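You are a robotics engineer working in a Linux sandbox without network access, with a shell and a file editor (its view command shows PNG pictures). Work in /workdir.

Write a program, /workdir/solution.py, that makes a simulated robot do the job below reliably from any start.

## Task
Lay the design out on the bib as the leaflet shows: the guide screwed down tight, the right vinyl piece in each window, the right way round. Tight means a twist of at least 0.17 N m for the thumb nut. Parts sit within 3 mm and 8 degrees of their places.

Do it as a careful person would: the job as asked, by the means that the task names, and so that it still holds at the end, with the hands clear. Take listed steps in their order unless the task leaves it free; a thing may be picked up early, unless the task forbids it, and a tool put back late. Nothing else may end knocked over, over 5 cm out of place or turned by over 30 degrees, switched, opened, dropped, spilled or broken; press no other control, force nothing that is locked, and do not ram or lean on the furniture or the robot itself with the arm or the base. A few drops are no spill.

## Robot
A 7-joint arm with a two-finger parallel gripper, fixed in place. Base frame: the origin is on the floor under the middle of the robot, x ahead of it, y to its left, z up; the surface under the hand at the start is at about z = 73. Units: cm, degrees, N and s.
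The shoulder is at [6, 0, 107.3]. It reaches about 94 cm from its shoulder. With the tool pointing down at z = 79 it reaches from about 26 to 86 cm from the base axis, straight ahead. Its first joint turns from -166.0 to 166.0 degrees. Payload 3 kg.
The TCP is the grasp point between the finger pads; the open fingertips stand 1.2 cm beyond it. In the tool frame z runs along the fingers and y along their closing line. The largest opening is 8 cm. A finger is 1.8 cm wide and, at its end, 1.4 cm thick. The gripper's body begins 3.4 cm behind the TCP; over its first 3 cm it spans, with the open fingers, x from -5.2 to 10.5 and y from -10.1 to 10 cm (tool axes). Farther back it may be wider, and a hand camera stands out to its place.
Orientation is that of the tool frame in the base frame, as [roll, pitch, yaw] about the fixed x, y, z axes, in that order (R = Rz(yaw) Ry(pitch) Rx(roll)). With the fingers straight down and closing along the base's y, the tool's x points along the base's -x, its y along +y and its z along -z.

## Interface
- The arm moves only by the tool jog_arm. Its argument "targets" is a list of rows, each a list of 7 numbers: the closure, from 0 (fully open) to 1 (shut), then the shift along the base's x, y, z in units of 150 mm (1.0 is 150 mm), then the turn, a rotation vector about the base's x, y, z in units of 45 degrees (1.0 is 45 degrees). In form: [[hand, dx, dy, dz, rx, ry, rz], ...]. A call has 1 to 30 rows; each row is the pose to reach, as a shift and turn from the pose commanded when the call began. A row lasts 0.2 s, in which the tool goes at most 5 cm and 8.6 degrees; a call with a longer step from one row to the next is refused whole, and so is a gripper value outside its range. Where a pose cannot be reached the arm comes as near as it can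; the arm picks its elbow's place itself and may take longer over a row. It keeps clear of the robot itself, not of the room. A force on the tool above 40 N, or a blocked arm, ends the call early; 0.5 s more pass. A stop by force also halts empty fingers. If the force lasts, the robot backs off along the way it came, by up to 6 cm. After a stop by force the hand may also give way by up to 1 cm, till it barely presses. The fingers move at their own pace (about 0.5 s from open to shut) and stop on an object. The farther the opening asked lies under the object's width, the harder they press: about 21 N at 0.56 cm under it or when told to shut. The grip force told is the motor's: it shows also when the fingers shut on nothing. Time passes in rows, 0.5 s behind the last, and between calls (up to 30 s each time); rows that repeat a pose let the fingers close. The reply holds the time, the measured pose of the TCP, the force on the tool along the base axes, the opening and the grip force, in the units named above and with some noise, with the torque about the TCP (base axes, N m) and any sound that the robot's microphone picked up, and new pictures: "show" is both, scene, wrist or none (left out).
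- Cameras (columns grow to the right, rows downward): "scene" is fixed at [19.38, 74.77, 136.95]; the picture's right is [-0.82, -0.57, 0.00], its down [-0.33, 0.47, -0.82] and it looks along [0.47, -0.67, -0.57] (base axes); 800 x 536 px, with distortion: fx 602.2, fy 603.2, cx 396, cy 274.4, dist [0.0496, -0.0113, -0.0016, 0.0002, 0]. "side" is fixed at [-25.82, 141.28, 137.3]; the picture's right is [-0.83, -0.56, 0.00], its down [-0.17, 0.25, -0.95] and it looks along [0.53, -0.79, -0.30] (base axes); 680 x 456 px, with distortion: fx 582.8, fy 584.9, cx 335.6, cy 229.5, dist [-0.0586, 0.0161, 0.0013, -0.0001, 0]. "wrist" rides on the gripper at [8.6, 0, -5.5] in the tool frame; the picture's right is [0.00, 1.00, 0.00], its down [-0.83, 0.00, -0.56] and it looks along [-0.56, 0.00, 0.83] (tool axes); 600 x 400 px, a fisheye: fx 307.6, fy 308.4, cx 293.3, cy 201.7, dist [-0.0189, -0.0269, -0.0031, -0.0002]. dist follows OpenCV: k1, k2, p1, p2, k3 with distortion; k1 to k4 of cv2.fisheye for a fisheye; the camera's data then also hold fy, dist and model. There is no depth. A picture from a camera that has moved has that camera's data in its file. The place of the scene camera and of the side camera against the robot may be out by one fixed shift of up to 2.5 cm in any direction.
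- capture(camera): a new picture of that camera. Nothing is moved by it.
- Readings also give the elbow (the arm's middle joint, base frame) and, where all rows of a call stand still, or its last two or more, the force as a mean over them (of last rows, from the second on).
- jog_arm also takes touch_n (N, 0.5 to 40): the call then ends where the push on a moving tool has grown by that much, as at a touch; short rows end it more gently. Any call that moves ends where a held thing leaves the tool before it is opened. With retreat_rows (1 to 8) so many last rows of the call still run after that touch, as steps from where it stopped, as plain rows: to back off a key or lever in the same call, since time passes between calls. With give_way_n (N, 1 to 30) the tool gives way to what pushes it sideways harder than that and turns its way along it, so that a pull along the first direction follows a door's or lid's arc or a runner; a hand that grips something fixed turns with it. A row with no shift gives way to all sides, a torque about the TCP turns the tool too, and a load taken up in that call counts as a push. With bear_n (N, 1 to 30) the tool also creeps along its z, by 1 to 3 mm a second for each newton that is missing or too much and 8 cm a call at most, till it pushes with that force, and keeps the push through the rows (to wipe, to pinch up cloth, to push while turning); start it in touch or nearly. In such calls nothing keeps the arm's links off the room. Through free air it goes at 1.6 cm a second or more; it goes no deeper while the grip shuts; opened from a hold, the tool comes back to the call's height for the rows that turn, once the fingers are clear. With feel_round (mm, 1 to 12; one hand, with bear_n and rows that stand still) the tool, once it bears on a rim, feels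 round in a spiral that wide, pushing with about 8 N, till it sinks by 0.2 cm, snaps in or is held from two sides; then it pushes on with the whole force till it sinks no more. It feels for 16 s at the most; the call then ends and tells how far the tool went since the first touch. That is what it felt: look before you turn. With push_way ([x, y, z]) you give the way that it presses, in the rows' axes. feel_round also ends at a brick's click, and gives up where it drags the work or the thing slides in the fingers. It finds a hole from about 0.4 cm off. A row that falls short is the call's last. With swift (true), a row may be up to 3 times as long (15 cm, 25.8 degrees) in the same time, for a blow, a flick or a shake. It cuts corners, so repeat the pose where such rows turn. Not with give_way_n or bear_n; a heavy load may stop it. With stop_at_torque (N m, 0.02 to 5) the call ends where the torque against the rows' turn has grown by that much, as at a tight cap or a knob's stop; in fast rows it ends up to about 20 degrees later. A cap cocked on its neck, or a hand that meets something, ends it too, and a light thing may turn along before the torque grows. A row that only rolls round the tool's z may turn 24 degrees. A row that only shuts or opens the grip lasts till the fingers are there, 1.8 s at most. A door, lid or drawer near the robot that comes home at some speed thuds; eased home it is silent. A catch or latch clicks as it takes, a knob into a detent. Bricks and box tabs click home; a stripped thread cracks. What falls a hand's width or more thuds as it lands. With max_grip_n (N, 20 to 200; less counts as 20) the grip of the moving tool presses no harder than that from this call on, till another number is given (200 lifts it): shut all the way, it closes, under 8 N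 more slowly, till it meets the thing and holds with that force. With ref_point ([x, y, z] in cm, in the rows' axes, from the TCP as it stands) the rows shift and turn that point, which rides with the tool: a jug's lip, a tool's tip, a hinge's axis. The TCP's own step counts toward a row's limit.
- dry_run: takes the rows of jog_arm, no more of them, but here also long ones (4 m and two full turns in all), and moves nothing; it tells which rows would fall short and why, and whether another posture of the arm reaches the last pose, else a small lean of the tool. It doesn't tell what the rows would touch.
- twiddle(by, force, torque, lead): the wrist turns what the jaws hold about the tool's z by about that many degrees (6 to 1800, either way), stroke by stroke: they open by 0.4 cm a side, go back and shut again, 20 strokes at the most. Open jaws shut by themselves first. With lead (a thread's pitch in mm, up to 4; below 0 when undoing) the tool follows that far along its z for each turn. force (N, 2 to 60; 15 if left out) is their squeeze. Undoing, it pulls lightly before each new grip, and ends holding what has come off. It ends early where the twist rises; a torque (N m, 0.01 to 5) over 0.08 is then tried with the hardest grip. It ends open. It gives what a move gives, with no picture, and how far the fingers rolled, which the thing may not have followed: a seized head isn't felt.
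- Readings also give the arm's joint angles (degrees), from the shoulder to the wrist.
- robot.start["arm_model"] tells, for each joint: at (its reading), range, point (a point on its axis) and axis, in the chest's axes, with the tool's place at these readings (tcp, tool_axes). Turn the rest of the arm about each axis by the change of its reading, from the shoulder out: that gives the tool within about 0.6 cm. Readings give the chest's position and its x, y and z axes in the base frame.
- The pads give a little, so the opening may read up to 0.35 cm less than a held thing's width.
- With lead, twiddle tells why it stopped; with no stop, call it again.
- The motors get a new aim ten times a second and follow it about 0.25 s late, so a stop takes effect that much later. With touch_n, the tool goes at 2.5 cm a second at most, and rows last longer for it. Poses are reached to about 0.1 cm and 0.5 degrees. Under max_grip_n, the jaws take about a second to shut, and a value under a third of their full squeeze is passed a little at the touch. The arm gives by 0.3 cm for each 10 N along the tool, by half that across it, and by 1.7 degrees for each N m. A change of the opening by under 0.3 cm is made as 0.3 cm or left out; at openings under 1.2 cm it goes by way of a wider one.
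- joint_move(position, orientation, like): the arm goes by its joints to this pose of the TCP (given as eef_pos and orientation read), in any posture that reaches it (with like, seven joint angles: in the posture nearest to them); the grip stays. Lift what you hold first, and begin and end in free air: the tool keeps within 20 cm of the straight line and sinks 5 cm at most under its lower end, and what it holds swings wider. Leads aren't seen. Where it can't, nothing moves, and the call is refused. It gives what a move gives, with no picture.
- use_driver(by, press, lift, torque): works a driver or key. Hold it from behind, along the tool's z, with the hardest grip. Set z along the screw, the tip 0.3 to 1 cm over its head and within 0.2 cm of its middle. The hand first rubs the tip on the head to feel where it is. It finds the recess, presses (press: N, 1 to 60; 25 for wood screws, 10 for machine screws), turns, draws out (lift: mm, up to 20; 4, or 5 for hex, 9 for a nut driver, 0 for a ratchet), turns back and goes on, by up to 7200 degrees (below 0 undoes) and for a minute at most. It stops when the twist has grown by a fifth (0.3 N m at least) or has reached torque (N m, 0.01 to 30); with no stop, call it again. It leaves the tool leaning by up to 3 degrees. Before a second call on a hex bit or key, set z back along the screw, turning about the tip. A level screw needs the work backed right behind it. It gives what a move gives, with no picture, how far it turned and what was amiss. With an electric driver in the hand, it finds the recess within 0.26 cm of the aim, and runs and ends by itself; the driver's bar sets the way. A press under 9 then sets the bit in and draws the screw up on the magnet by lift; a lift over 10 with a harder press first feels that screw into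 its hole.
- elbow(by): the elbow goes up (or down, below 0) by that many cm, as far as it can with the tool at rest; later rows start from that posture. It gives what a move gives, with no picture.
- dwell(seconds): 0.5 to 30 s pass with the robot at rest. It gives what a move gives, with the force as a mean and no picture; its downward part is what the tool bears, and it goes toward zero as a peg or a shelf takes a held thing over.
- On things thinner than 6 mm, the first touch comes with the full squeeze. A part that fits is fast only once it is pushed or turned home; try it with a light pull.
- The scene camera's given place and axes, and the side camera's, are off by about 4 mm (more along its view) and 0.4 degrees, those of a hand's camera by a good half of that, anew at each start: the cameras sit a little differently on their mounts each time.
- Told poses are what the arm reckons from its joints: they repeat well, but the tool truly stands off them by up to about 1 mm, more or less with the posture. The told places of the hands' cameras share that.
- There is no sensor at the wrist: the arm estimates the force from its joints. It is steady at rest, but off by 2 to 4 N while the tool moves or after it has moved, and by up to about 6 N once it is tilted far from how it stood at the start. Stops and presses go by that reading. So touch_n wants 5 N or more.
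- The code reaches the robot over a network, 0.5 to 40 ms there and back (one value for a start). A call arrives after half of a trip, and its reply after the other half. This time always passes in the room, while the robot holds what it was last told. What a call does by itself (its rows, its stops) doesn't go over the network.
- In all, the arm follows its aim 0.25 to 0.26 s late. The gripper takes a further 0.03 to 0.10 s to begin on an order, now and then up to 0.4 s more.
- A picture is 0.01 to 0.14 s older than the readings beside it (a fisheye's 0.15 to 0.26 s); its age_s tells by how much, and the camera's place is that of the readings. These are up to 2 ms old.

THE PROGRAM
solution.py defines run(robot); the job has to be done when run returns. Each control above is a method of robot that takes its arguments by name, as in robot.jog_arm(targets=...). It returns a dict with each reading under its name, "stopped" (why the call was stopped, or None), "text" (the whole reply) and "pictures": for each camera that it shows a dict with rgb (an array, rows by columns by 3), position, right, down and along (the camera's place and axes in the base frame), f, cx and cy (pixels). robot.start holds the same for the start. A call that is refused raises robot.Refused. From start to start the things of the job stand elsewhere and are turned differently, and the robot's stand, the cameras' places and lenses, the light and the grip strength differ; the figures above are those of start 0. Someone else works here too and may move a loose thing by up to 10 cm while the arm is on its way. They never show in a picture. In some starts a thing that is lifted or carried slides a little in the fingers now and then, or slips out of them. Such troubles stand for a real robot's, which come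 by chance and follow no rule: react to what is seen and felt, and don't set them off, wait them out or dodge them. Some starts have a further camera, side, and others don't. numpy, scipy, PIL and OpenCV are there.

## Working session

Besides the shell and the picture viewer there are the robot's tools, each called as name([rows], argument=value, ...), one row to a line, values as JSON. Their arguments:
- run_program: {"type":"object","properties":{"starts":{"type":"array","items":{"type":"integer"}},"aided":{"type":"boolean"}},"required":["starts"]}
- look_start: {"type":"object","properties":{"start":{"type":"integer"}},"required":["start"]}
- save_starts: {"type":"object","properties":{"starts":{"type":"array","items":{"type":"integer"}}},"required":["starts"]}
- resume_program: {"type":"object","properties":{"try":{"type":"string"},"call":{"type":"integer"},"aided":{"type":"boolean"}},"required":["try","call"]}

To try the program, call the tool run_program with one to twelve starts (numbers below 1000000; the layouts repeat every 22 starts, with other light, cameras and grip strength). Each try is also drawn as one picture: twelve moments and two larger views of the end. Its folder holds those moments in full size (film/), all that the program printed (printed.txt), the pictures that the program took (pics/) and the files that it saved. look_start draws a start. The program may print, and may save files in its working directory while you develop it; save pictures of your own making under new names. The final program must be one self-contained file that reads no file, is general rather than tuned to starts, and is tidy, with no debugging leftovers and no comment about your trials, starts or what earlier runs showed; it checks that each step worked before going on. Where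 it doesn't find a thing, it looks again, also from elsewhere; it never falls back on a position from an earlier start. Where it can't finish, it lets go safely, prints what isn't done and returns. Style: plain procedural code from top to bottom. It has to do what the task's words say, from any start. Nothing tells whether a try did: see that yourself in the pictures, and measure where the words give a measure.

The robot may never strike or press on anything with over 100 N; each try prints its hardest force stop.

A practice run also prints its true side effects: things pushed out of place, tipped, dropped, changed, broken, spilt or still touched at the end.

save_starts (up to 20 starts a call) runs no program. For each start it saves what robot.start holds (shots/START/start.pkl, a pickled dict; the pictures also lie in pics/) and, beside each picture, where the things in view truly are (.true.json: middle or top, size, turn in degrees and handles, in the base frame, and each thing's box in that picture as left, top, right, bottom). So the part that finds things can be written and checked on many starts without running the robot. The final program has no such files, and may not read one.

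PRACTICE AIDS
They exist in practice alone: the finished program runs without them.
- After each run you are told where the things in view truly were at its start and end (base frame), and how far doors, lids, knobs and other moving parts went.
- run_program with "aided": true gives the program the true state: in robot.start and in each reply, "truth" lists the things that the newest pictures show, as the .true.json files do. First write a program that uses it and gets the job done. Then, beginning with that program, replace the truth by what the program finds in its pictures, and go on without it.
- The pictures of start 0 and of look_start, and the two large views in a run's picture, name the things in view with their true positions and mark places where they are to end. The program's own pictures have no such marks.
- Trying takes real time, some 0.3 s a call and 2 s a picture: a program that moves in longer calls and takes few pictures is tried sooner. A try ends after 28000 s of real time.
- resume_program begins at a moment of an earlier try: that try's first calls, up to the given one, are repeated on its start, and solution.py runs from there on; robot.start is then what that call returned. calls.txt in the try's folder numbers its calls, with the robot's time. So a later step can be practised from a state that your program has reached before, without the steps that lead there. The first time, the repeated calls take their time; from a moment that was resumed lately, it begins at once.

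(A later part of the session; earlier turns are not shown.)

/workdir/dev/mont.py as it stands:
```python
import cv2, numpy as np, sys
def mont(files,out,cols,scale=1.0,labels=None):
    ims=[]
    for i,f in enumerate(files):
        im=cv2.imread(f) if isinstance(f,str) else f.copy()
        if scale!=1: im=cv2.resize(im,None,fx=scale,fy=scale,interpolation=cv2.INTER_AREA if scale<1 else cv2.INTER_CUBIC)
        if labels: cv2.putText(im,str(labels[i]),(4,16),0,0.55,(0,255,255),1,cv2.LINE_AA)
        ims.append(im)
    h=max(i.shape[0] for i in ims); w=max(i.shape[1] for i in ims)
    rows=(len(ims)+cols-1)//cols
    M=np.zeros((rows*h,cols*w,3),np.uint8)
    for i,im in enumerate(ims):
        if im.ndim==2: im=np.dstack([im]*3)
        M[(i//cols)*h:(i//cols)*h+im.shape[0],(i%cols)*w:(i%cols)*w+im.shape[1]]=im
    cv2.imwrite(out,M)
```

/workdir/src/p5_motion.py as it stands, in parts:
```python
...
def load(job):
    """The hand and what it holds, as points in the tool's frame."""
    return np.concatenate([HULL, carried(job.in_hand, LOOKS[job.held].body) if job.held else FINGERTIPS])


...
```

```bash
cd /workdir; cat > dev/pics.py <<'E'
import sys,pickle,cv2,numpy as np
sys.path.insert(0,'/workdir/dev')
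from mont import mont
L=pickle.load(open(f'/workdir/runs/{sys.argv[1]}/log.pkl','rb'))
ks=[int(a) for a in sys.argv[2:]]
mont([L[k]['pic']['rgb'][...,::-1] for k in ks],'/workdir/dev/a.png',min(3,len(ks)),1 if len(ks)>2 else 1.5,[f"{k} {L[k]['tag']}" for k in ks])
E
sed -n 9,75p runs/017_start1/trace.txt | cut -c1-190
```

```text
#7 call 17 get_bearings>survey [ 62.03 -33.03 100.01 180.   -10.   179.8 ] w 7.99
== calibrate () call 17 clock 28.9
  !! call 20 calibrate>find>spot>look_at>travel>move None [-0.36 -0.67  0.02] [-0.82, -0.08, -0.45] w 7.99 [-0. 45.]
#8 call 21 calibrate>find>spot>look_at [  67.32   44.11   87.93  179.9    -9.9  -144.3 ] w 7.99
     fit guide measure 1 q 0.99 [ 69.67  46.53  73.94   0.03   0.11 177.9 ] d [-0.15 -0.16  0.24] [-0.03 -0.11 -2.1 ]
  !! call 22 calibrate>look_at>travel>move None [-0.32 -0.73 -0.  ] [-0.89, 0.44, -0.34] w 7.99 [ -1.2 133.9]
#9 call 23 calibrate>look_at [ 70.19  44.57  82.77 180.    -0.2  125.8 ] w 7.99
     fit guide measure 1 q 0.99 [ 69.68  46.49  73.9    0.08  -0.04 177.83] d [ 0.01 -0.04 -0.04] [-0.05  0.15 -0.07]
  !! call 24 calibrate>look_at>travel>move None [-0.34 -0.72  0.03] [-0.64, -0.47, 1.11] w 7.99 [ -5.3 112.8]
#10 call 25 calibrate>look_at [ 66.84  46.86  84.27 179.7   18.   155.8 ] w 7.99
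     fit guide measure 1 q 0.97 [ 69.66  46.5   73.94   0.01  -0.02 177.78] d [-0.01 -0.03 -0.01] [ 0.02  0.12 -0.11]
  !! call 26 calibrate>look_at>travel>move None [-0.33 -0.72  0.02] [-0.01, 0.25, 0.52] w 7.99 [-0. 45.]
#11 call 27 calibrate>look_at [  64.65   42.33   88.83 -180.    -17.7  -144.4 ] w 7.99
     fit guide measure 1 q 0.99 [ 69.68  46.51  73.95   0.08   0.15 177.87] d [ 0.02 -0.02  0.01] [-0.06 -0.04 -0.03]
  !! call 28 calibrate>look_at>travel>move None [-0.36 -0.68 -0.  ] [1.11, 0.08, 0.51] w 7.99 [-0.  35.2]
#12 call 29 calibrate>look_at [  69.99   46.7    81.87 -180.      0.   -134.1 ] w 7.99
     fit guide measure 1 q 0.99 [ 69.64  46.54  73.94  -0.09   0.05 177.84] d [-0.03  0.01 -0.  ] [ 0.12  0.06 -0.05]
  !! call 30 calibrate>look_at>travel>move None [-0.33 -0.7  -0.03] [1.19, 0.13, -1.24] w 7.99 [-0.  28.3]
#13 call 31 calibrate>look_at [  66.52   48.29   87.67 -179.9   -20.1   -64.4 ] w 7.99
     fit guide measure 1 q 0.99 [ 69.62  46.54  73.88  -0.32  -0.05 177.88] d [-0.05  0.01 -0.07] [ 0.36  0.15 -0.02]
  !! call 32 calibrate>look_at>travel>move None [-0.34 -0.68 -0.02] [-0.18, 0.31, 0.6] w 7.99 [-0.  69.8]
#14 call 33 calibrate>look_at [ 69.64  43.64  84.35 180.    15.2  -34.3 ] w 7.99
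     fit guide measure 1 q 0.99 [ 69.61  46.51  73.94  -0.16  -0.05 177.83] d [-0.05 -0.02 -0.  ] [ 0.19  0.15 -0.07]
  !! call 34 calibrate>look_at>travel>move None [-0.34 -0.72  0.05] [-1.38, 0.64, 0.32] w 7.99 [ -2.6 140.1]
#15 call 35 calibrate>look_at [  68.18   44.86   82.82 -179.9     0.1    40.9 ] w 7.99
     fit guide measure 1 q 0.99 [ 69.65  46.47  73.93  -0.1   -0.06 177.84] d [-0.02 -0.06 -0.02] [ 0.13  0.17 -0.06]
  !! call 36 calibrate>look_at>travel>move None [-0.35 -0.71 -0.02] [0.3, 0.71, 0.48] w 7.99 [-12.6 141.3]
#16 call 37 calibrate>look_at [  66.08   43.04   87.54 -179.9   -21.8    40.7 ] w 7.99
     fit guide measure 1 q 0.99 [ 69.61  46.47  73.9    0.04  -0.18 177.9 ] d [-0.06 -0.06 -0.05] [-0.    0.29 -0.  ]
== seat_guide () call 37 clock 71.4
  !! call 38 seat_guide>find>spot>jaws None [-0.35 -0.71 -0.02] [0.34, 0.73, 0.46] w 7.99 [-12.6 141.3]
  !! call 40 seat_guide>find>spot>look_at>travel>move None [-0.33 -0.65  0.02] [0.54, 1.25, -0.07] w 7.99 [-9.9 45. ]
#17 call 41 seat_guide>find>spot>look_at [  71.23    9.25   89.16 -179.8   -10.   -171.8 ] w 7.99
     fit jig_o measure 1 q 0.93 [ 70.87   9.82  73.06   0.03  -0.1  -86.95] d [0.09 0.04 0.06] [-0.1  -0.04  1.05]
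  !! call 42 seat_guide>look_at>travel>move None [-0.35 -0.69  0.01] [-0.34, -1.01, 0.74] w 7.99 [-14.3  40.8]
#18 call 43 seat_guide>look_at [  70.31   10.46   87.29 -179.9    -9.9   -81.8 ] w 7.99
     fit jig_o seat_guide 2 q 0.95 [ 70.87   9.82  73.07   0.03  -0.1  -86.99] d [ 0. -0.  0.] [ 0.    0.   -0.04]
  !! call 44 seat_guide>pick_up>find>spot>jaws None [-0.35 -0.69  0.  ] [-0.35, -1.13, 0.99] w 7.99 [-14.3  40.8]
  !! call 45 seat_guide>pick_up>find>spot>look_at>travel>move None [-0.38 -0.7   0.01] [-0.78, -0.05, 0.97] w 7.99 [-0. 45.]
#19 call 46 seat_guide>pick_up>find>spot>look_at [  67.14   44.27   88.17  179.8   -10.   -144.  ] w 7.99
     fit guide measure 1 q 0.99 [ 69.63  46.49  73.89  -0.01  -0.04 177.96] d [-0.04 -0.03  0.19] [ 0.01  0.04 -2.04]
  PLAN guide (120, 0)
  !! call 47 seat_guide>pick_up>jaws None [-0.38 -0.69  0.01] [-0.53, -0.11, 0.97] w 3.0 [-0. 45.]
  !! call 48 seat_guide>pick_up>travel>move None [-0.36 -0.73  0.05] [-0.45, -0.13, -0.15] w 3.0 [ -5.1 139.1]
#20 call 49 seat_guide>pick_up [ 69.03  38.97  81.29 179.9   -0.1  117.8 ] w 3.0
     fit guide measure 1 q 0.98 [ 69.64  46.5   73.9    0.03   0.03 177.98] d [0.02 0.01 0.01] [-0.04 -0.07  0.01]
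     fit guide pick_up 2 q 0.99 [ 69.64  46.5   73.9    0.01   0.03 177.97] d [0.01 0.   0.  ] [-0.02 -0.07  0.01]
  !! call 50 seat_guide>pick_up>travel>move None [-0.36 -0.72  0.06] [0.78, 0.04, 1.4] w 3.0 [ -4.7 139.1]
#21 call 51 seat_guide>pick_up [ 69.04  38.98  77.81 179.9   -0.1  117.8 ] w 3.0
     fit guide measure 1 q 0.98 [ 69.71  46.53  73.89   0.03   0.01 178.12] d [ 0.07  0.03 -0.01] [-0.02  0.03  0.14]
     fit guide pick_up 2 q 0.91 [ 69.68  46.52  73.89   0.    -0.   178.04] d [ 0.04  0.02 -0.  ] [0.01 0.03 0.06]
  !! call 52 seat_guide>pick_up>creep None [-0.34 -0.67  0.57] [-3.32, -1.36, 8.74] w 2.93 [ -4.6 139. ]
  !! call 53 seat_guide>pick_up>creep stopped in row 4: the force on the tool changed by as much as was asked; the commanded pose now lies on the row's line, as far along as the tool got [-0
PRINT Mishap: the fingers met something beside the guide.
#22 call 58 seat_guide>find>spot>look_at [  70.72    9.24   89.16  180.     -4.8  -111.5 ] w 7.99
     fit jig_o measure 1 q 0.99 [ 70.88   9.78  73.06  -0.59   0.1  -86.87] d [ 0.01 -0.34  0.06] [0.07 0.59 1.13]
#23 call 60 seat_guide>look_at [ 70.74  11.12  87.26 180.   -10.   -81.5 ] w 7.99
     fit jig_o seat_guide 2 q 0.99 [ 70.88   9.79  73.07  -0.58   0.1  -86.91] d [0.   0.01 0.  ] [ 0.   -0.   -0.04]
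#24 call 63 seat_guide>pick_up>find>spot>look_at [ 69.63  46.6   88.1  179.9   -4.9  -83.7 ] w 7.99
     fit guide measure 1 q 0.99 [ 69.86  46.66  73.89  -0.05  -0.01 178.27] d [-0.07 -0.14  0.19] [ 0.05  0.01 -1.73]
  PLAN guide (120, 0)
#25 call 67 seat_guide>pick_up [  69.71   39.84   81.15 -179.9    -0.1   118.4 ] w 3.0
     fit guide measure 1 q 0.99 [ 69.88  46.68  73.88   0.     0.08 178.25] d [ 0.02  0.02 -0.01] [-0.06 -0.09 -0.02]
     fit guide pick_up 2 q 0.99 [ 69.87  46.67  73.88  -0.1    0.07 178.26] d [ 0.01  0.01 -0.01] [ 0.04 -0.08 -0.01]
#26 call 69 seat_guide>pick_up [  69.74   39.84   77.65 -179.9    -0.1   118.4 ] w 3.0
     fit guide measure 1 q 0.99 [ 69.88  46.67  73.9   -0.01   0.07 178.25] d [ 0.01 -0.    0.02] [-0.09  0.   -0.01]
     fit guide pick_up 2 q 0.99 [ 69.88  46.68  73.89   0.02   0.06 178.25] d [0.01 0.01 0.01] [-0.12  0.01 -0.02]
```

```bash
cd /workdir; sed -n 16,24p runs/017_start1/calls.txt | cut -c1-900; grep -n "seat_guide 1\|check_hold" runs/017_start1/trace.txt | head -12 | cut -c1-200
```

```text
16 28.9 s jog_arm
17 29.0 s capture
18 32.3 s jog_arm
19 37.0 s jog_arm
20 39.8 s jog_arm
21 39.8 s capture
22 45.0 s jog_arm
23 45.0 s capture
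24 48.3 s jog_arm
76:#27 call 74 seat_guide>pick_up>check_hold [  69.64   39.94   76.66 -179.9     0.3   118.  ] w 1.8
77:     fit guide check_hold 1 q 0.83 [  5.9    3.37   1.25 179.87   0.19 -60.47] d [ 0.03 -0.   -0.01] [ 0.    0.01 -0.22]
78:#28 call 77 seat_guide>check_hold [  70.94    9.8    84.08  179.8     0.4  -147.8 ] w 1.8
79:     fit guide check_hold 1 q 0.93 [  5.91   3.37   1.25 179.96   0.12 -60.54] d [ 0.   -0.01  0.01] [-0.02 -0.11 -0.07]
80:     fit jig_o seat_guide 1 q 0.40 [ 70.82   9.79  73.06  -0.     0.   -87.11] d [-0.06 -0.   -0.  ] [ 0.    0.   -0.19]
95:#34 call 103 seat_guide>pick_up>check_hold [  69.63   39.88   76.74 -179.9     0.    118.2 ] w 1.8
96:     fit guide check_hold 1 q 0.83 [   5.94    3.39    1.36 -179.88   -0.06  -60.36] d [-0.01  0.01  0.  ] [ 0.   -0.03 -0.12]
97:#35 call 106 seat_guide>check_hold [  71.01    9.84   84.18 -179.8    -0.   -147.3 ] w 1.8
98:     fit guide check_hold 1 q 0.94 [   5.94    3.38    1.37 -179.78   -0.11  -60.43] d [ 0.   -0.01  0.01] [ 0.01 -0.11 -0.07]
99:     fit jig_o seat_guide 1 q 0.40 [ 70.77   9.83  73.06  -0.    -0.   -87.  ] d [-0.11 -0.01 -0.01] [-0.    0.    0.01]
114:#41 call 132 seat_guide>pick_up>check_hold [  69.67   39.93   76.76 -179.7     0.1   118.9 ] w 1.8
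115:     fit guide check_hold 1 q 0.83 [  5.96   3.42   1.33 179.96  -0.17 -60.07] d [0.   0.02 0.05] [ 0.03 -0.05 -0.1 ]
```

```bash
cd /workdir && ls && wc -l src/*.py dev/debug.py && cat src/p1_geometry.py src/p2_things.py
```

```text
build.sh
dev
pics
runs
shots
solution.py
src
start0
trace.txt
  127 src/p1_geometry.py
  162 src/p2_things.py
  105 src/p3_camera.py
  109 src/p4_finders.py
  188 src/p5_motion.py
  312 src/p6_steps.py
   56 dev/debug.py
 1059 total
"""Lays the vinyl design out on the bib: guide on the studs, nuts tight, eight pieces in their windows.

Units are cm and degrees. A pose is a 4 x 4 matrix in the base frame.
"""
from itertools import combinations, product
from types import SimpleNamespace

import cv2
import numpy as np
from scipy.ndimage import gaussian_filter1d, map_coordinates
from scipy.optimize import least_squares
from scipy.spatial.transform import Rotation

# The robot, from its description.
DESK = 73.0
SHOULDER = np.array([6.0, 0.0, 107.3])
WRIST_BACK, WRIST_ASIDE, WRIST_REACH = 21.0, 8.8, 71.3
WIND_MIDDLE, WIND_PLAY = 45.0, 152.0
DOWN = np.diag([-1.0, 1.0, -1.0])
UP = np.array([0.0, 0.0, 1.0])
HULL = np.array([*product((-3.3, -1.1, 1.1, 3.3), np.linspace(-10.2, 10.2, 11), (-3.6, -9.0)), (-5.2, -2, -5), (-5.2, 2, -5)]
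                + [(x, y, z) for x, z in ((6.0, -6.0), (8.2, -3.4), (10.6, -4.8), (10.6, -8.0)) for y in (-1.8, 1.8)])
FINGERTIPS = np.array([(0.0, -5.4, 1.2), (0.0, 0.0, 1.2), (0.0, 5.4, 1.2)])


class Trouble(Exception):
    """A step that did not work."""


# ---------------------------------------------------------------- poses

def pose(place, turn=np.eye(3)):
    matrix = np.eye(4)
    matrix[:3, :3], matrix[:3, 3] = turn, place
    return matrix


def rotation(vector):
    return Rotation.from_rotvec(vector, degrees=True).as_matrix()


def turn_between(a, b):
    """Rotation vector, in base axes, that takes pose a to pose b."""
    return Rotation.from_matrix(b[:3, :3] @ a[:3, :3].T).as_rotvec(degrees=True)


def flat(x, y, z, yaw=0.0):
    return pose((x, y, z), rotation(UP * yaw))


def shifted(matrix, by):
    return pose(matrix[:3, 3] + by, matrix[:3, :3])


def carried(matrix, points):
    return np.asarray(points, float) @ matrix[:3, :3].T + matrix[:3, 3]


def inverse(matrix):
    return np.linalg.inv(matrix)


def heading(vector):
    return np.degrees(np.arctan2(vector[1], vector[0]))


def wrapped(angle):
    return (angle + 180.0) % 360.0 - 180.0


def slope(matrix):
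    return np.degrees(np.arccos(min(1.0, abs(matrix[2, 2]))))


def levelled(matrix):
    return flat(*matrix[:3, 3], heading(matrix[:3, 0]))


def apart(a, b):
    return np.linalg.norm(a[:2, 3] - b[:2, 3])


def hand(yaw, pitch=0.0):
    """Fingers down, turned by yaw, then pitched about their closing line (above 0 lowers the camera)."""
    return rotation(UP * yaw) @ rotation((0.0, -pitch, 0.0)) @ DOWN


def outward(place):
    way = (place - SHOULDER) * (1, 1, 0)
    return way / np.linalg.norm(way)


def lean_and_yaw(tool):
    """The tool's lean (a rotation vector) and its yaw, counted the way that the last joint is wound."""
    axis = np.cross(-UP, tool[:3, 2])
    lean = axis / max(np.linalg.norm(axis), 1e-9) * slope(tool)
    middle = heading(outward(tool[:3, 3])) + WIND_MIDDLE
    return lean, middle + wrapped(heading(-rotation(-lean) @ tool[:3, 0]) - middle)


def stretch(tool):
    """How far the wrist would be beyond its reach, and how far the last joint is from its middle."""
    along = tool[:3, 2]
    flange = tool[:3, 3] - WRIST_BACK * along - SHOULDER
    aside = flange - (flange @ along) * along
    wind = np.degrees(np.arctan2(np.cross(aside, tool[:3, 0]) @ along, -aside @ tool[:3, 0]))
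    return np.hypot(np.linalg.norm(aside) - WRIST_ASIDE, flange @ along) - WRIST_REACH, abs(wrapped(wind - WIND_MIDDLE))


def within_reach(tool):
    """The pose, drawn toward the robot as far as is needed."""
    while stretch(tool)[0] > 0:
        tool = shifted(tool, -outward(tool[:3, 3]) * (stretch(tool)[0] + 0.05))
    return tool


def route(start, goal, step=4.5, turn=8.0):
    """Poses from start to goal that ease in and out and keep the last joint within its range."""
    (lean0, yaw0), (lean1, yaw1) = lean_and_yaw(start), lean_and_yaw(goal)
    way = goal[:3, 3] - start[:3, 3]
    angle = np.hypot(np.linalg.norm(lean1 - lean0), yaw1 - yaw0)
    count = int(np.ceil(max(np.linalg.norm(way) / step, angle / turn, 1e-6)))
    speeds = np.r_[0.3, 0.7, np.ones(count - 2), 0.7, 0.3] if count > 2 else np.ones(count)
    return [within_reach(pose(start[:3, 3] + way * part,
                              rotation(lean0 + (lean1 - lean0) * part) @ hand(yaw0 + (yaw1 - yaw0) * part)))
            for part in np.cumsum(speeds[:-1]) / speeds.sum()] + [goal]


# ---------------------------------------------------------------- the things, each in its own frame

FINGER = [np.array([(x, y, z) for x in (-1.1, 1.1) for y, z in corners]) for corners in (
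    ((-0.08, 1.3), (1.55, 1.3), (1.7, -0.7), (-0.08, -0.7)), ((0.6, -0.4), (1.8, -0.2), (2.9, -2), (2.9, -3.7), (0.6, -3.7)))]
GREY = np.ones(3) / 3
BLUE = np.array([-1.0, 0.0, 1.0])

# The guide's frame lies on its top face, with the knob toward +y.
WINDOWS = {'L': (-7.2, 1.9), 'U': (-3.6, 1.9), 'C': (0.0, 1.9), 'K': (3.6, 1.9), 'Y': (7.2, 1.9),
           'flower': (-3.6, -3.1), 'heart': (0.0, -4.3), 'diamond': (3.6, -3.1)}


def box(x, y, half_x, half_y):
    return np.array([(x - half_x, y - half_y), (x + half_x, y - half_y), (x + half_x, y + half_y), (x - half_x, y + half_y)])


def edge_row(start, end, out, tint, gap):
    """Edge points from start to end: place, direction, the way out of the tinted side (0 for a dark line), tint."""
    start, end = np.array(start, float), np.array(end, float)
    length = np.linalg.norm(end - start)
    count = max(1, round(length / gap))
    return np.array([(start + (end - start) * (k + 0.7) / (count + 0.4), (end - start) / length, out, tint)
                     for k in range(count)])


def edge_loop(corners, z, tint, gap, is_line=False):
    """Edge points round a level polygon whose corners run anticlockwise."""
    corners = np.c_[corners, np.full(len(corners), z)]
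    return np.concatenate([edge_row(a, b, np.cross(b - a, UP) / np.linalg.norm(b - a) * (not is_line), tint, gap)
                           for a, b in zip(corners, np.roll(corners, -1, 0))])


GUIDE_LINES = [box(x, y, 1.63, 2.03) for x, y in WINDOWS.values()] + [box(0, 0.1, 11.35, 7.45)]
GUIDE_EDGES = np.concatenate([edge_loop(line, 0, GREY, 0.6, is_line=True) for line in GUIDE_LINES])


def guide_outline(eye):
    return GUIDE_EDGES


def arc(x, y, half_x, half_y, start=0, end=360, count=25):
    angles = np.radians(np.linspace(start, end, count))
    return np.c_[x + half_x * np.cos(angles), y + half_y * np.sin(angles)]


# A piece's frame lies under the middle of its film, with the upright tab toward +y.
FILM_TOP, GLYPH_TOP = 0.1, 0.14
TAB_FOOT = np.array([(-0.89, 1.28, 0.12), (0.89, 1.8, 0.17)])
TAB = np.array([(-0.9, 1.69, 0.12), (0.9, 1.8, 2.05)])
TAB_HUE = 205
# Per piece: hue, saturation, and strokes as (pen radius, points); a pen radius of 0 fills a polygon.
GLYPHS = {
    'L': (0, 0.7, [(0.29, [(-0.52, 0.88), (-0.52, -1.28), (0.83, -1.28)])]),
    'U': (25, 0.8, [(0.29, [(-0.8, 0.88), *arc(0, -0.48, 0.8, 0.81, 180, 360), (0.8, 0.88)])]),
    'C': (44, 0.7, [(0.29, arc(0.11, -0.2, 0.95, 1.08, 50, 310))]),
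    'K': (135, 0.55, [(0.29, [(-0.69, 0.88), (-0.69, -1.28)]), (0.29, [(0.69, 0.88), (-0.69, -0.5)]),
                      (0.29, [(-0.21, 0.0), (0.78, -1.28)])]),
    'Y': (225, 0.6, [(0.29, [(-0.78, 0.88), (0, -0.3), (0.78, 0.88)]), (0.29, [(0, -0.3), (0, -1.28)])]),
    'flower': (271, 0.5, [(0.48, [petal, (0, -0.2)]) for petal in arc(0, -0.2, 0.84, 0.84, 45, 333, 5)]),
    'heart': (336, 0.45, [(0, [(0, -1.32), *arc(0.58, 0.09, 0.6, 0.6, -47, 164), *arc(-0.58, 0.09, 0.6, 0.6, 16, 227)])]),
    'diamond': (180, 0.6, [(0, [(0, 1.22), (-1.08, -0.2), (0, -1.62), (1.08, -0.2)])]),
}


def hue_tint(hue):
    """Weights of red, green and blue that tell a patch of this hue from a lighter grey."""
    return np.cos(np.radians(hue - np.array([0, 120, 240]))) - GREY


def glyph_mask(name, grain):
    """The glyph on a square 6 cm wide (rows along y, columns along x)."""
    mask = np.zeros((round(6 / grain) + 1,) * 2, np.uint8)
    for radius, points in GLYPHS[name][2]:
        points = np.rint((np.array(points) + 3) / grain).astype(np.int32)
        if radius:
            cv2.polylines(mask, [points], False, 1, round(2 * radius / grain))
        else:
            cv2.fillPoly(mask, [points], 1)
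    return mask


def glyph_edges(name, grain=0.005):
    mask, edges = glyph_mask(name, grain), []
    for contour in cv2.findContours(mask, cv2.RETR_LIST, cv2.CHAIN_APPROX_NONE)[0]:
        line = np.c_[contour[:, 0] * grain - 3, np.full(len(contour), GLYPH_TOP)]
        for back, point, ahead in zip(*(np.roll(line, k, 0)[::24] for k in (20, 0, -20))):
            way = (ahead - back) / (np.linalg.norm(ahead - back) + 1e-9)
            if len(line) > 100 and np.linalg.norm(np.cross(point - back, way)) < 0.025:
                edges.append((point, way, np.cross(UP, way), hue_tint(GLYPHS[name][0])))
    return np.array(edges)


GLYPH_EDGES = {name: glyph_edges(name) for name in GLYPHS}
FILM_EDGES = edge_loop(box(0, 0, 1.51, 1.91), FILM_TOP, 1.5 * GREY, 0.3)


def silhouette(block, eye, tint, gap):
    """Edge points along the outline of a block (two opposite corners) as seen from eye."""
    axes, rows = np.eye(3), []
    for along, a, b in ((0, 1, 2), (1, 2, 0), (2, 0, 1)):
        for end_a, end_b in ((0, 0), (0, 1), (1, 0), (1, 1)):
            corner = block[0, along] * axes[along] + block[end_a, a] * axes[a] + block[end_b, b] * axes[b]
            faces = (2 * end_a - 1) * axes[a], (2 * end_b - 1) * axes[b]
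            length = block[1, along] - block[0, along]
            if length > 0.3 and (faces[0] @ (eye - corner) > 0) != (faces[1] @ (eye - corner) > 0):
                rows.append(edge_row(corner, corner + length * axes[along], sum(faces), tint, gap))
    return np.concatenate(rows)


def behind(block, eye, points, margin):
    """Which points a block, grown by margin, hides from eye."""
    times = (block[:, None] + np.array([-margin, margin])[:, None, None] - eye) / (points - eye + 1e-9)
    return times.min(0).max(1) < np.minimum(times.max(0).min(1), 1)


def piece_outline(name):
    def outline(eye):
        low = np.concatenate([GLYPH_EDGES[name], FILM_EDGES,
                              silhouette(TAB_FOOT, eye, hue_tint(TAB_HUE), 0.15)])
        tab = silhouette(TAB, eye, hue_tint(TAB_HUE), 0.2)
        return np.concatenate([low[~behind(TAB, eye, low[:, 0], 0.06)], tab[tab[:, 0, 2] > 0.7]])
    return outline



# A nut's frame lies in the middle of its underside.
NUT_RADIUS, NUT_HUB, NUT_HEIGHT, NUT_HOLE, NUT_HUE = 1.21, 0.37, 1.36, 0.33, 42


def nut_outline(eye):
    way = heading(eye)
    rims = [(arc(0, 0, NUT_RADIUS, NUT_RADIUS, way + turn - 80, way + turn + 80, 17), z)
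            for turn, z in ((0, NUT_HUB), (180, NUT_HEIGHT))]
    return np.concatenate([edge_loop(rim, z, -BLUE, 9)[:-1] for rim, z in rims]
                          + [edge_loop(arc(0, 0, NUT_HOLE, NUT_HOLE, 0, 340, 18), NUT_HEIGHT, -GREY, 1)])


# The jig's frame lies in the middle of its underside, with the bib's point toward -y.
PAD_TOP, BIB_TOP, STUD_TOP = 2.2, 2.34, 4.1
PAD = box(0, 0, 15.07, 10.14)
HALF_BIB = np.array([(1.95, -8.58), (3.6, -7.2), (5.05, -5.8), (7.5, -3.1), (10.0, 0.05), (12.25, 3.35), (13.75, 5.75),
                     (12.9, 8.8), (11.0, 8.8), (8.0, 8.12), (5.0, 7.58), (1.5, 7.18)])
BIB = np.concatenate([HALF_BIB, HALF_BIB[::-1] * (-1, 1)])
CORNER_TAPE = np.array([(13.64, 5.87), (14.66, 8.69), (13.53, 9.1), (12.51, 6.28)])
TAPES = [box(0, -8.8, 1.7, 0.6), CORNER_TAPE, CORNER_TAPE[::-1] * (-1, 1)]
BIB_EDGES = edge_loop(BIB, BIB_TOP - 0.05, GREY - BLUE, 0.8)
JIG_EDGES = np.concatenate([edge_loop(PAD, PAD_TOP, BLUE, 1.0), *(edge_loop(tape, BIB_TOP, BLUE, 0.4) for tape in TAPES),
                            BIB_EDGES[(BIB_EDGES[:, 0, 1] > -8.3) & (abs(BIB_EDGES[:, 0, 0]) < 12.7)]])


def jig_outline(eye):
    return JIG_EDGES


# The leaflet's frame lies on its foot line, with x up its leaning face and z out of it.
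LEAFLET_WIDTH, LEAFLET_LENGTH, LEAFLET_TURN = 42.0, 30.0, rotation((0, -62.5, 0))


KNOB, KNOB_TOP, GUIDE_THICKNESS = np.array([0.0, 6.8, 0.0]), 2.72, 0.4
HOLES = [(-10.2, -5.8), (10.2, -5.8)]
SEAT = pose((0.0, 1.3, BIB_TOP + GUIDE_THICKNESS))
```

```bash
cd /workdir && cat src/p3_camera.py src/p4_finders.py
```

```text
# ---------------------------------------------------------------- the hand camera

def pixels(view, points):
    """Where points, given in the camera's frame, lie in the picture."""
    x, y, z = np.moveaxis(points, -1, 0)
    off_axis = np.hypot(x, y) + 1e-9
    angle = np.minimum(np.arctan2(off_axis, z), 1.3)
    scale = angle * np.polyval([*view.dist[::-1], 1.0], angle ** 2) / off_axis
    return np.stack([x * scale, y * scale], -1) * view.focal + view.centre


def make_view(picture, tool, opening, mount, white):
    """A picture with even colours, the tool's pose, and a mask of what the hand leaves in sight."""
    view = SimpleNamespace(rgb=picture['rgb'].astype(np.float32) / white, tool=tool, dist=list(picture['dist'])[:4],
                           focal=np.array([picture['f'], picture['fy']]),
                           centre=np.array([picture['cx'], picture['cy']]))
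    sight = np.zeros(view.rgb.shape[:2], np.uint8)
    cv2.circle(sight, tuple(view.centre.astype(int)), int(0.99 * view.focal[0]), 1, -1)
    sight[:2] = sight[-2:] = sight[:, :2] = sight[:, -2:] = 0
    view.sight = sight
    for side in (-1, 1):
        for part in FINGER:
            hide(view, carried(inverse(mount), (part + (0, opening / 2, 0)) * (1, side, 1)))
    for y in range(-12, 12, 2):
        hide(view, carried(inverse(mount), [(x, y + w, -3.5) for x in (-9, 2.3) for w in (0, 2)]))
    return view


def hide(view, points):
    cv2.fillConvexPoly(view.sight, cv2.convexHull(np.rint(pixels(view, points)).astype(np.int32)), 0)


def in_sight(view, places):
    return map_coordinates(view.sight, [places[..., 1], places[..., 0]], order=0) > 0


def from_above(view, camera, corner, size, grain):
    """The level patch with this corner as seen from above (rows along y, columns along x), and its mask."""
    xs, ys = np.meshgrid(*(np.arange(round(length / grain)) * grain for length in size))
    points = carried(inverse(camera), np.stack([xs, ys, 0 * xs], -1) + corner)
    places = pixels(view, points).astype(np.float32)
    return (cv2.remap(view.rgb, places, None, cv2.INTER_LINEAR),
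            cv2.remap(view.sight, places, None, cv2.INTER_NEAREST))


# ---------------------------------------------------------------- fitting outlines to pictures

def find_edges(view, placed, edges, span):
    """Looks across each edge point, up to span pixels; gives the places found, their normals and weights."""
    points, ways, outs, tints = edges.transpose(1, 0, 2)
    at, ahead, beside = (pixels(view, carried(placed, points + 0.02 * step)) for step in (0, ways, outs))
    along = (ahead - at) / (np.linalg.norm(ahead - at, axis=1, keepdims=True) + 1e-9)
    across = along[:, ::-1] * (1, -1)
    across *= np.where(((beside - at) * across).sum(1, keepdims=True) < 0, -1, 1)
    steps = np.arange(-span - 4, span + 4.1, 0.5)
    grid = at[:, None] + steps[:, None] * across[:, None]
    strip = sum(cv2.remap(view.rgb, (grid + k * along[:, None]).astype(np.float32), None, cv2.INTER_LINEAR,
                          borderMode=cv2.BORDER_REPLICATE) for k in (-1.2, 0, 1.2))
    strip = strip / (strip.mean((1, 2), keepdims=True) + 30)
    rise, bend = gaussian_filter1d(strip, 2.0, 1, order=1), gaussian_filter1d(strip.mean(2), 2.4, 1, order=2)
    border = np.maximum(-6 * (rise * tints[:, None]).sum(2), 2.5 * abs(rise.mean(2)))
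    response = np.where(outs.any(1)[:, None], border, 12 * bend)[:, 7:-7]
    steps, before, peaks, after = steps[8:-8], response[:, :-2], response[:, 1:-1], response[:, 2:]
    peaks = peaks * (peaks >= np.maximum(before, after))
    best = np.argmax(peaks * (1 - 0.4 * (steps / span) ** 2), 1)
    before, peak, after = (part[np.arange(len(edges)), best] for part in (before, peaks, after))
    between = np.clip((before - after) / (before - 2 * peak + after - 1e-9), -1, 1)
    found = at + across * (steps[best] + 0.25 * between)[:, None]
    seen = in_sight(view, at - 2 * across) & in_sight(view, at + 2 * across) & in_sight(view, found)
    return found, across, seen * np.clip((peak - 0.02) / 0.1, 0, 1), seen


def nudged(matrix, change):
    return pose(matrix[:3, 3] + change[:3], rotation(change[3:]) @ matrix[:3, :3])


def fit(outline, guess, shots, spread, spans):
    """Refines a thing's pose on shots (view, camera pose); spread is the doubt in the guess along and about x, y, z.

    Gives the pose and the share of the outline in sight that lies on an edge.
    """
    change, spread = np.zeros(6), np.array(spread, float)
    for span in spans:
        found = []
        for view, camera in shots:
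            placed = inverse(camera) @ nudged(guess, change)
            edges = outline(inverse(placed)[:3, 3])
            found.append((view, inverse(camera), edges[:, 0], *find_edges(view, placed, edges, span)))
        weights, seen = (np.concatenate([part[k] for part in found]) for k in (5, 6))

        def misses(trial):
            return np.concatenate([((pixels(view, carried(back @ nudged(guess, trial), points)) - places) * across).sum(1)
                                   for view, back, points, places, across, _, _ in found])
        miss = misses(change)
        slopes = np.stack([(misses(change + 1e-3 * unit) - miss) / 1e-3 for unit in np.eye(6)], 1)
        step = np.zeros(6)
        for scale in max(0.5, span / 5) * np.array([3, 2, 1, 1, 1]):
            trust = weights / (1 + ((miss + slopes @ step) / scale) ** 2) / scale ** 2
            normal = slopes.T * trust @ slopes + np.diag(spread ** -2)
            step = -np.linalg.solve(normal, slopes.T * trust @ miss + change / spread ** 2)
        change = change + step
    hits = np.minimum(2 * weights, 1) * (abs(miss + slopes @ step) < 1.0)
    return nudged(guess, change), hits.sum() / max(seen.sum(), 0.15 * len(seen))



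# ---------------------------------------------------------------- finding things in a picture

def painted(polygons, half, grain):
    """A square mask round the origin with the polygons filled."""
    mask = np.zeros((2 * round(half / grain) + 1,) * 2, np.uint8)
    for polygon in polygons:
        cv2.fillPoly(mask, [np.rint((polygon / grain + len(mask) // 2) * 16).astype(np.int32)], 1, shift=4)
    return mask > 0


def contrast(inside, outside):
    """Weights that give a picture's mean over one mask less its mean over the other."""
    return inside / inside.sum() - outside / outside.sum()


def blueness(rgb, middle, width):
    return np.tanh((rgb @ BLUE / (rgb.sum(2) + 10) - middle) / width) / 2


def likeness(rgb, hue, saturation):
    hsv = cv2.cvtColor(rgb, cv2.COLOR_RGB2HSV)
    return np.exp(-(wrapped(hsv[..., 0] - hue) / 14) ** 2) * np.clip(2 * hsv[..., 1] / saturation - 0.5, 0, 1)


def guide_look(grain=0.3):
    windows = painted([box(x, y, 1.45, 1.85) for x, y in WINDOWS.values()], 15.5, grain)
    plate, ground = (painted([box(0, 0.1, 11.55 + more, 7.65 + more)], 15.5, grain) for more in (0, 1))
    return SimpleNamespace(outline=guide_outline, top=0.0, grain=grain, turn=4,
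                           rest=GUIDE_THICKNESS, distance=22, grip=KNOB + 0.15 * UP, width=1.8,
                           body=np.array([*product(np.linspace(-11.7, 11.7, 9), np.linspace(-7.7, 7.9, 6), [-GUIDE_THICKNESS])]),
                           layers=lambda rgb: [blueness(rgb, -0.06, 0.05)],
                           pattern=[(contrast(windows, plate & ~windows) + contrast(ground & ~plate, plate & ~windows)) / 2])


def jig_look(grain=0.3):
    pad, bib, tapes, base = (painted(polygons, 20, grain) for polygons in ([PAD], [BIB], TAPES, [box(0, 0, 15.6, 10.6)]))
    return SimpleNamespace(outline=jig_outline, top=PAD_TOP, grain=grain, turn=4, rest=0.0, distance=24,
                           layers=lambda rgb: [blueness(rgb, 0.01, 0.04)],
                           pattern=[0.7 * contrast(pad & ~bib, bib & ~tapes) + 0.3 * contrast(tapes, base & ~pad)])


def nut_look(grain=0.12):
    hole, top, side, ground = (painted([arc(0, 0, radius, radius)], 2.8, grain) for radius in (0.4, 1.1, 1.7, 2.6))
    return SimpleNamespace(outline=nut_outline, top=NUT_HEIGHT, grain=grain, turn=360,
                           rest=0.0, distance=18, grip=0.4 * UP, width=2 * NUT_RADIUS,
                           body=np.array([*product((-1.2, 1.2), (-1.2, 1.2), (0, NUT_HEIGHT))]),
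                           layers=lambda rgb: [likeness(rgb, NUT_HUE, 1.2)],
                           pattern=[contrast(top & ~hole, ground & ~side)])


def piece_look(name, grain=0.12):
    size = 2 * round(3 / grain) + 1
    glyph = cv2.resize(glyph_mask(name, 0.01).astype(np.float32), (size, size), interpolation=cv2.INTER_AREA)
    film, foot, far_end = (painted([box(0, y, *half)], 3, grain) for y, half in
                           ((-0.4, (1.9, 1.9)), (1.54, (0.85, 0.22)), (-2.0, (1.5, 0.4))))
    return SimpleNamespace(outline=piece_outline(name), top=GLYPH_TOP, grain=grain, turn=10,
                           rest=0.0, distance=18, grip=np.array([0, TAB[:, 1].mean(), 0.85]), width=0.0,
                           body=np.array([*product((-1.55, 1.55), (-1.95, 1.95), [0]), *product(*TAB.T)]),
                           layers=lambda rgb: [likeness(rgb, *GLYPHS[name][:2]), likeness(rgb, TAB_HUE, 0.6)],
                           pattern=[0.75 * contrast(glyph, film * (1 - glyph)), 0.25 * contrast(foot, far_end)])


LOOKS = {'guide': guide_look(), 'jig': jig_look(), 'nut': nut_look(), **{name: piece_look(name) for name in GLYPHS}}


def matches(name, view, camera, z, middle, radius):
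    """Places round middle, at height z, where a picture looks like the thing, as (score, pose), the best first."""
    look = LOOKS[name]
    size = len(look.pattern[0])
    half = round(radius / look.grain) * look.grain
    corner = np.r_[middle[:2] - half, z]
    border = size // 2 * look.grain
    rgb, sight = from_above(view, camera, corner + (-border, -border, look.top), (2 * (half + border),) * 2, look.grain)
    layers = [(layer * sight).astype(np.float32) for layer in look.layers(rgb)]
    scores = []
    for yaw in range(0, 360, look.turn):
        turn = cv2.getRotationMatrix2D((size // 2, size // 2), -yaw, 1)
        scores.append(sum(cv2.matchTemplate(layer, cv2.warpAffine(part.astype(np.float32), turn, (size, size)), cv2.TM_CCORR)
                          for layer, part in zip(layers, look.pattern)))
    yaws, best = np.argmax(scores, 0) * look.turn, np.max(scores, 0)
    found = []
    while best.max() > 0.3 and len(found) < 3:
        row, column = np.unravel_index(best.argmax(), best.shape)
        found.append((best.max(), flat(*corner + np.array([column, row, 0]) * look.grain, yaws[row, column])))
        cv2.circle(best, (int(column), int(row)), size // 2, 0, -1)
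    return found


def find_leaflet(shots, grain=0.3):
    """The leaflet's pose, from the leaning plane on which the pictures' print agrees best."""
    def mean(image):
        return cv2.blur(image, (11, 11))
    ys = [camera[1, 3] for _, camera in shots]
    corner, size = np.array([2, min(ys) - 15, 0]), (16, max(ys) - min(ys) + 30)
    trials = []
    for x in np.arange(68, 100, 0.2):
        plane, details, sights = pose((x, 0, DESK), LEAFLET_TURN), [], []
        for view, camera in shots:
            rgb, sight = from_above(view, inverse(plane) @ camera, corner, size, grain)
            sights.append(cv2.erode(sight, np.ones((7, 3))))
            details.append(gaussian_filter1d(cv2.blur(np.log(rgb.mean(2) + 10), (3, 1)), 1.2, 0, order=1) * sights[-1])
        agree = [mean(a * b) > 0.35 * (mean(a * a) + mean(b * b)) + 0.0003 for a, b in combinations(details, 2)]
        busy = (np.abs(details) > 0.02).sum((0, 2)) / (np.sum(sights, (0, 2)) + 20)
        trials.append((np.any(agree, 0).sum() * grain ** 2, x, busy))
    area, x, busy = max(trials, key=lambda trial: trial[0])
    y = corner[1] + grain * np.argmax(np.convolve(busy, np.ones(round((LEAFLET_WIDTH + 1) / grain)), 'same'))
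    return pose((x, y, DESK), LEAFLET_TURN) if area > 45 else None
```

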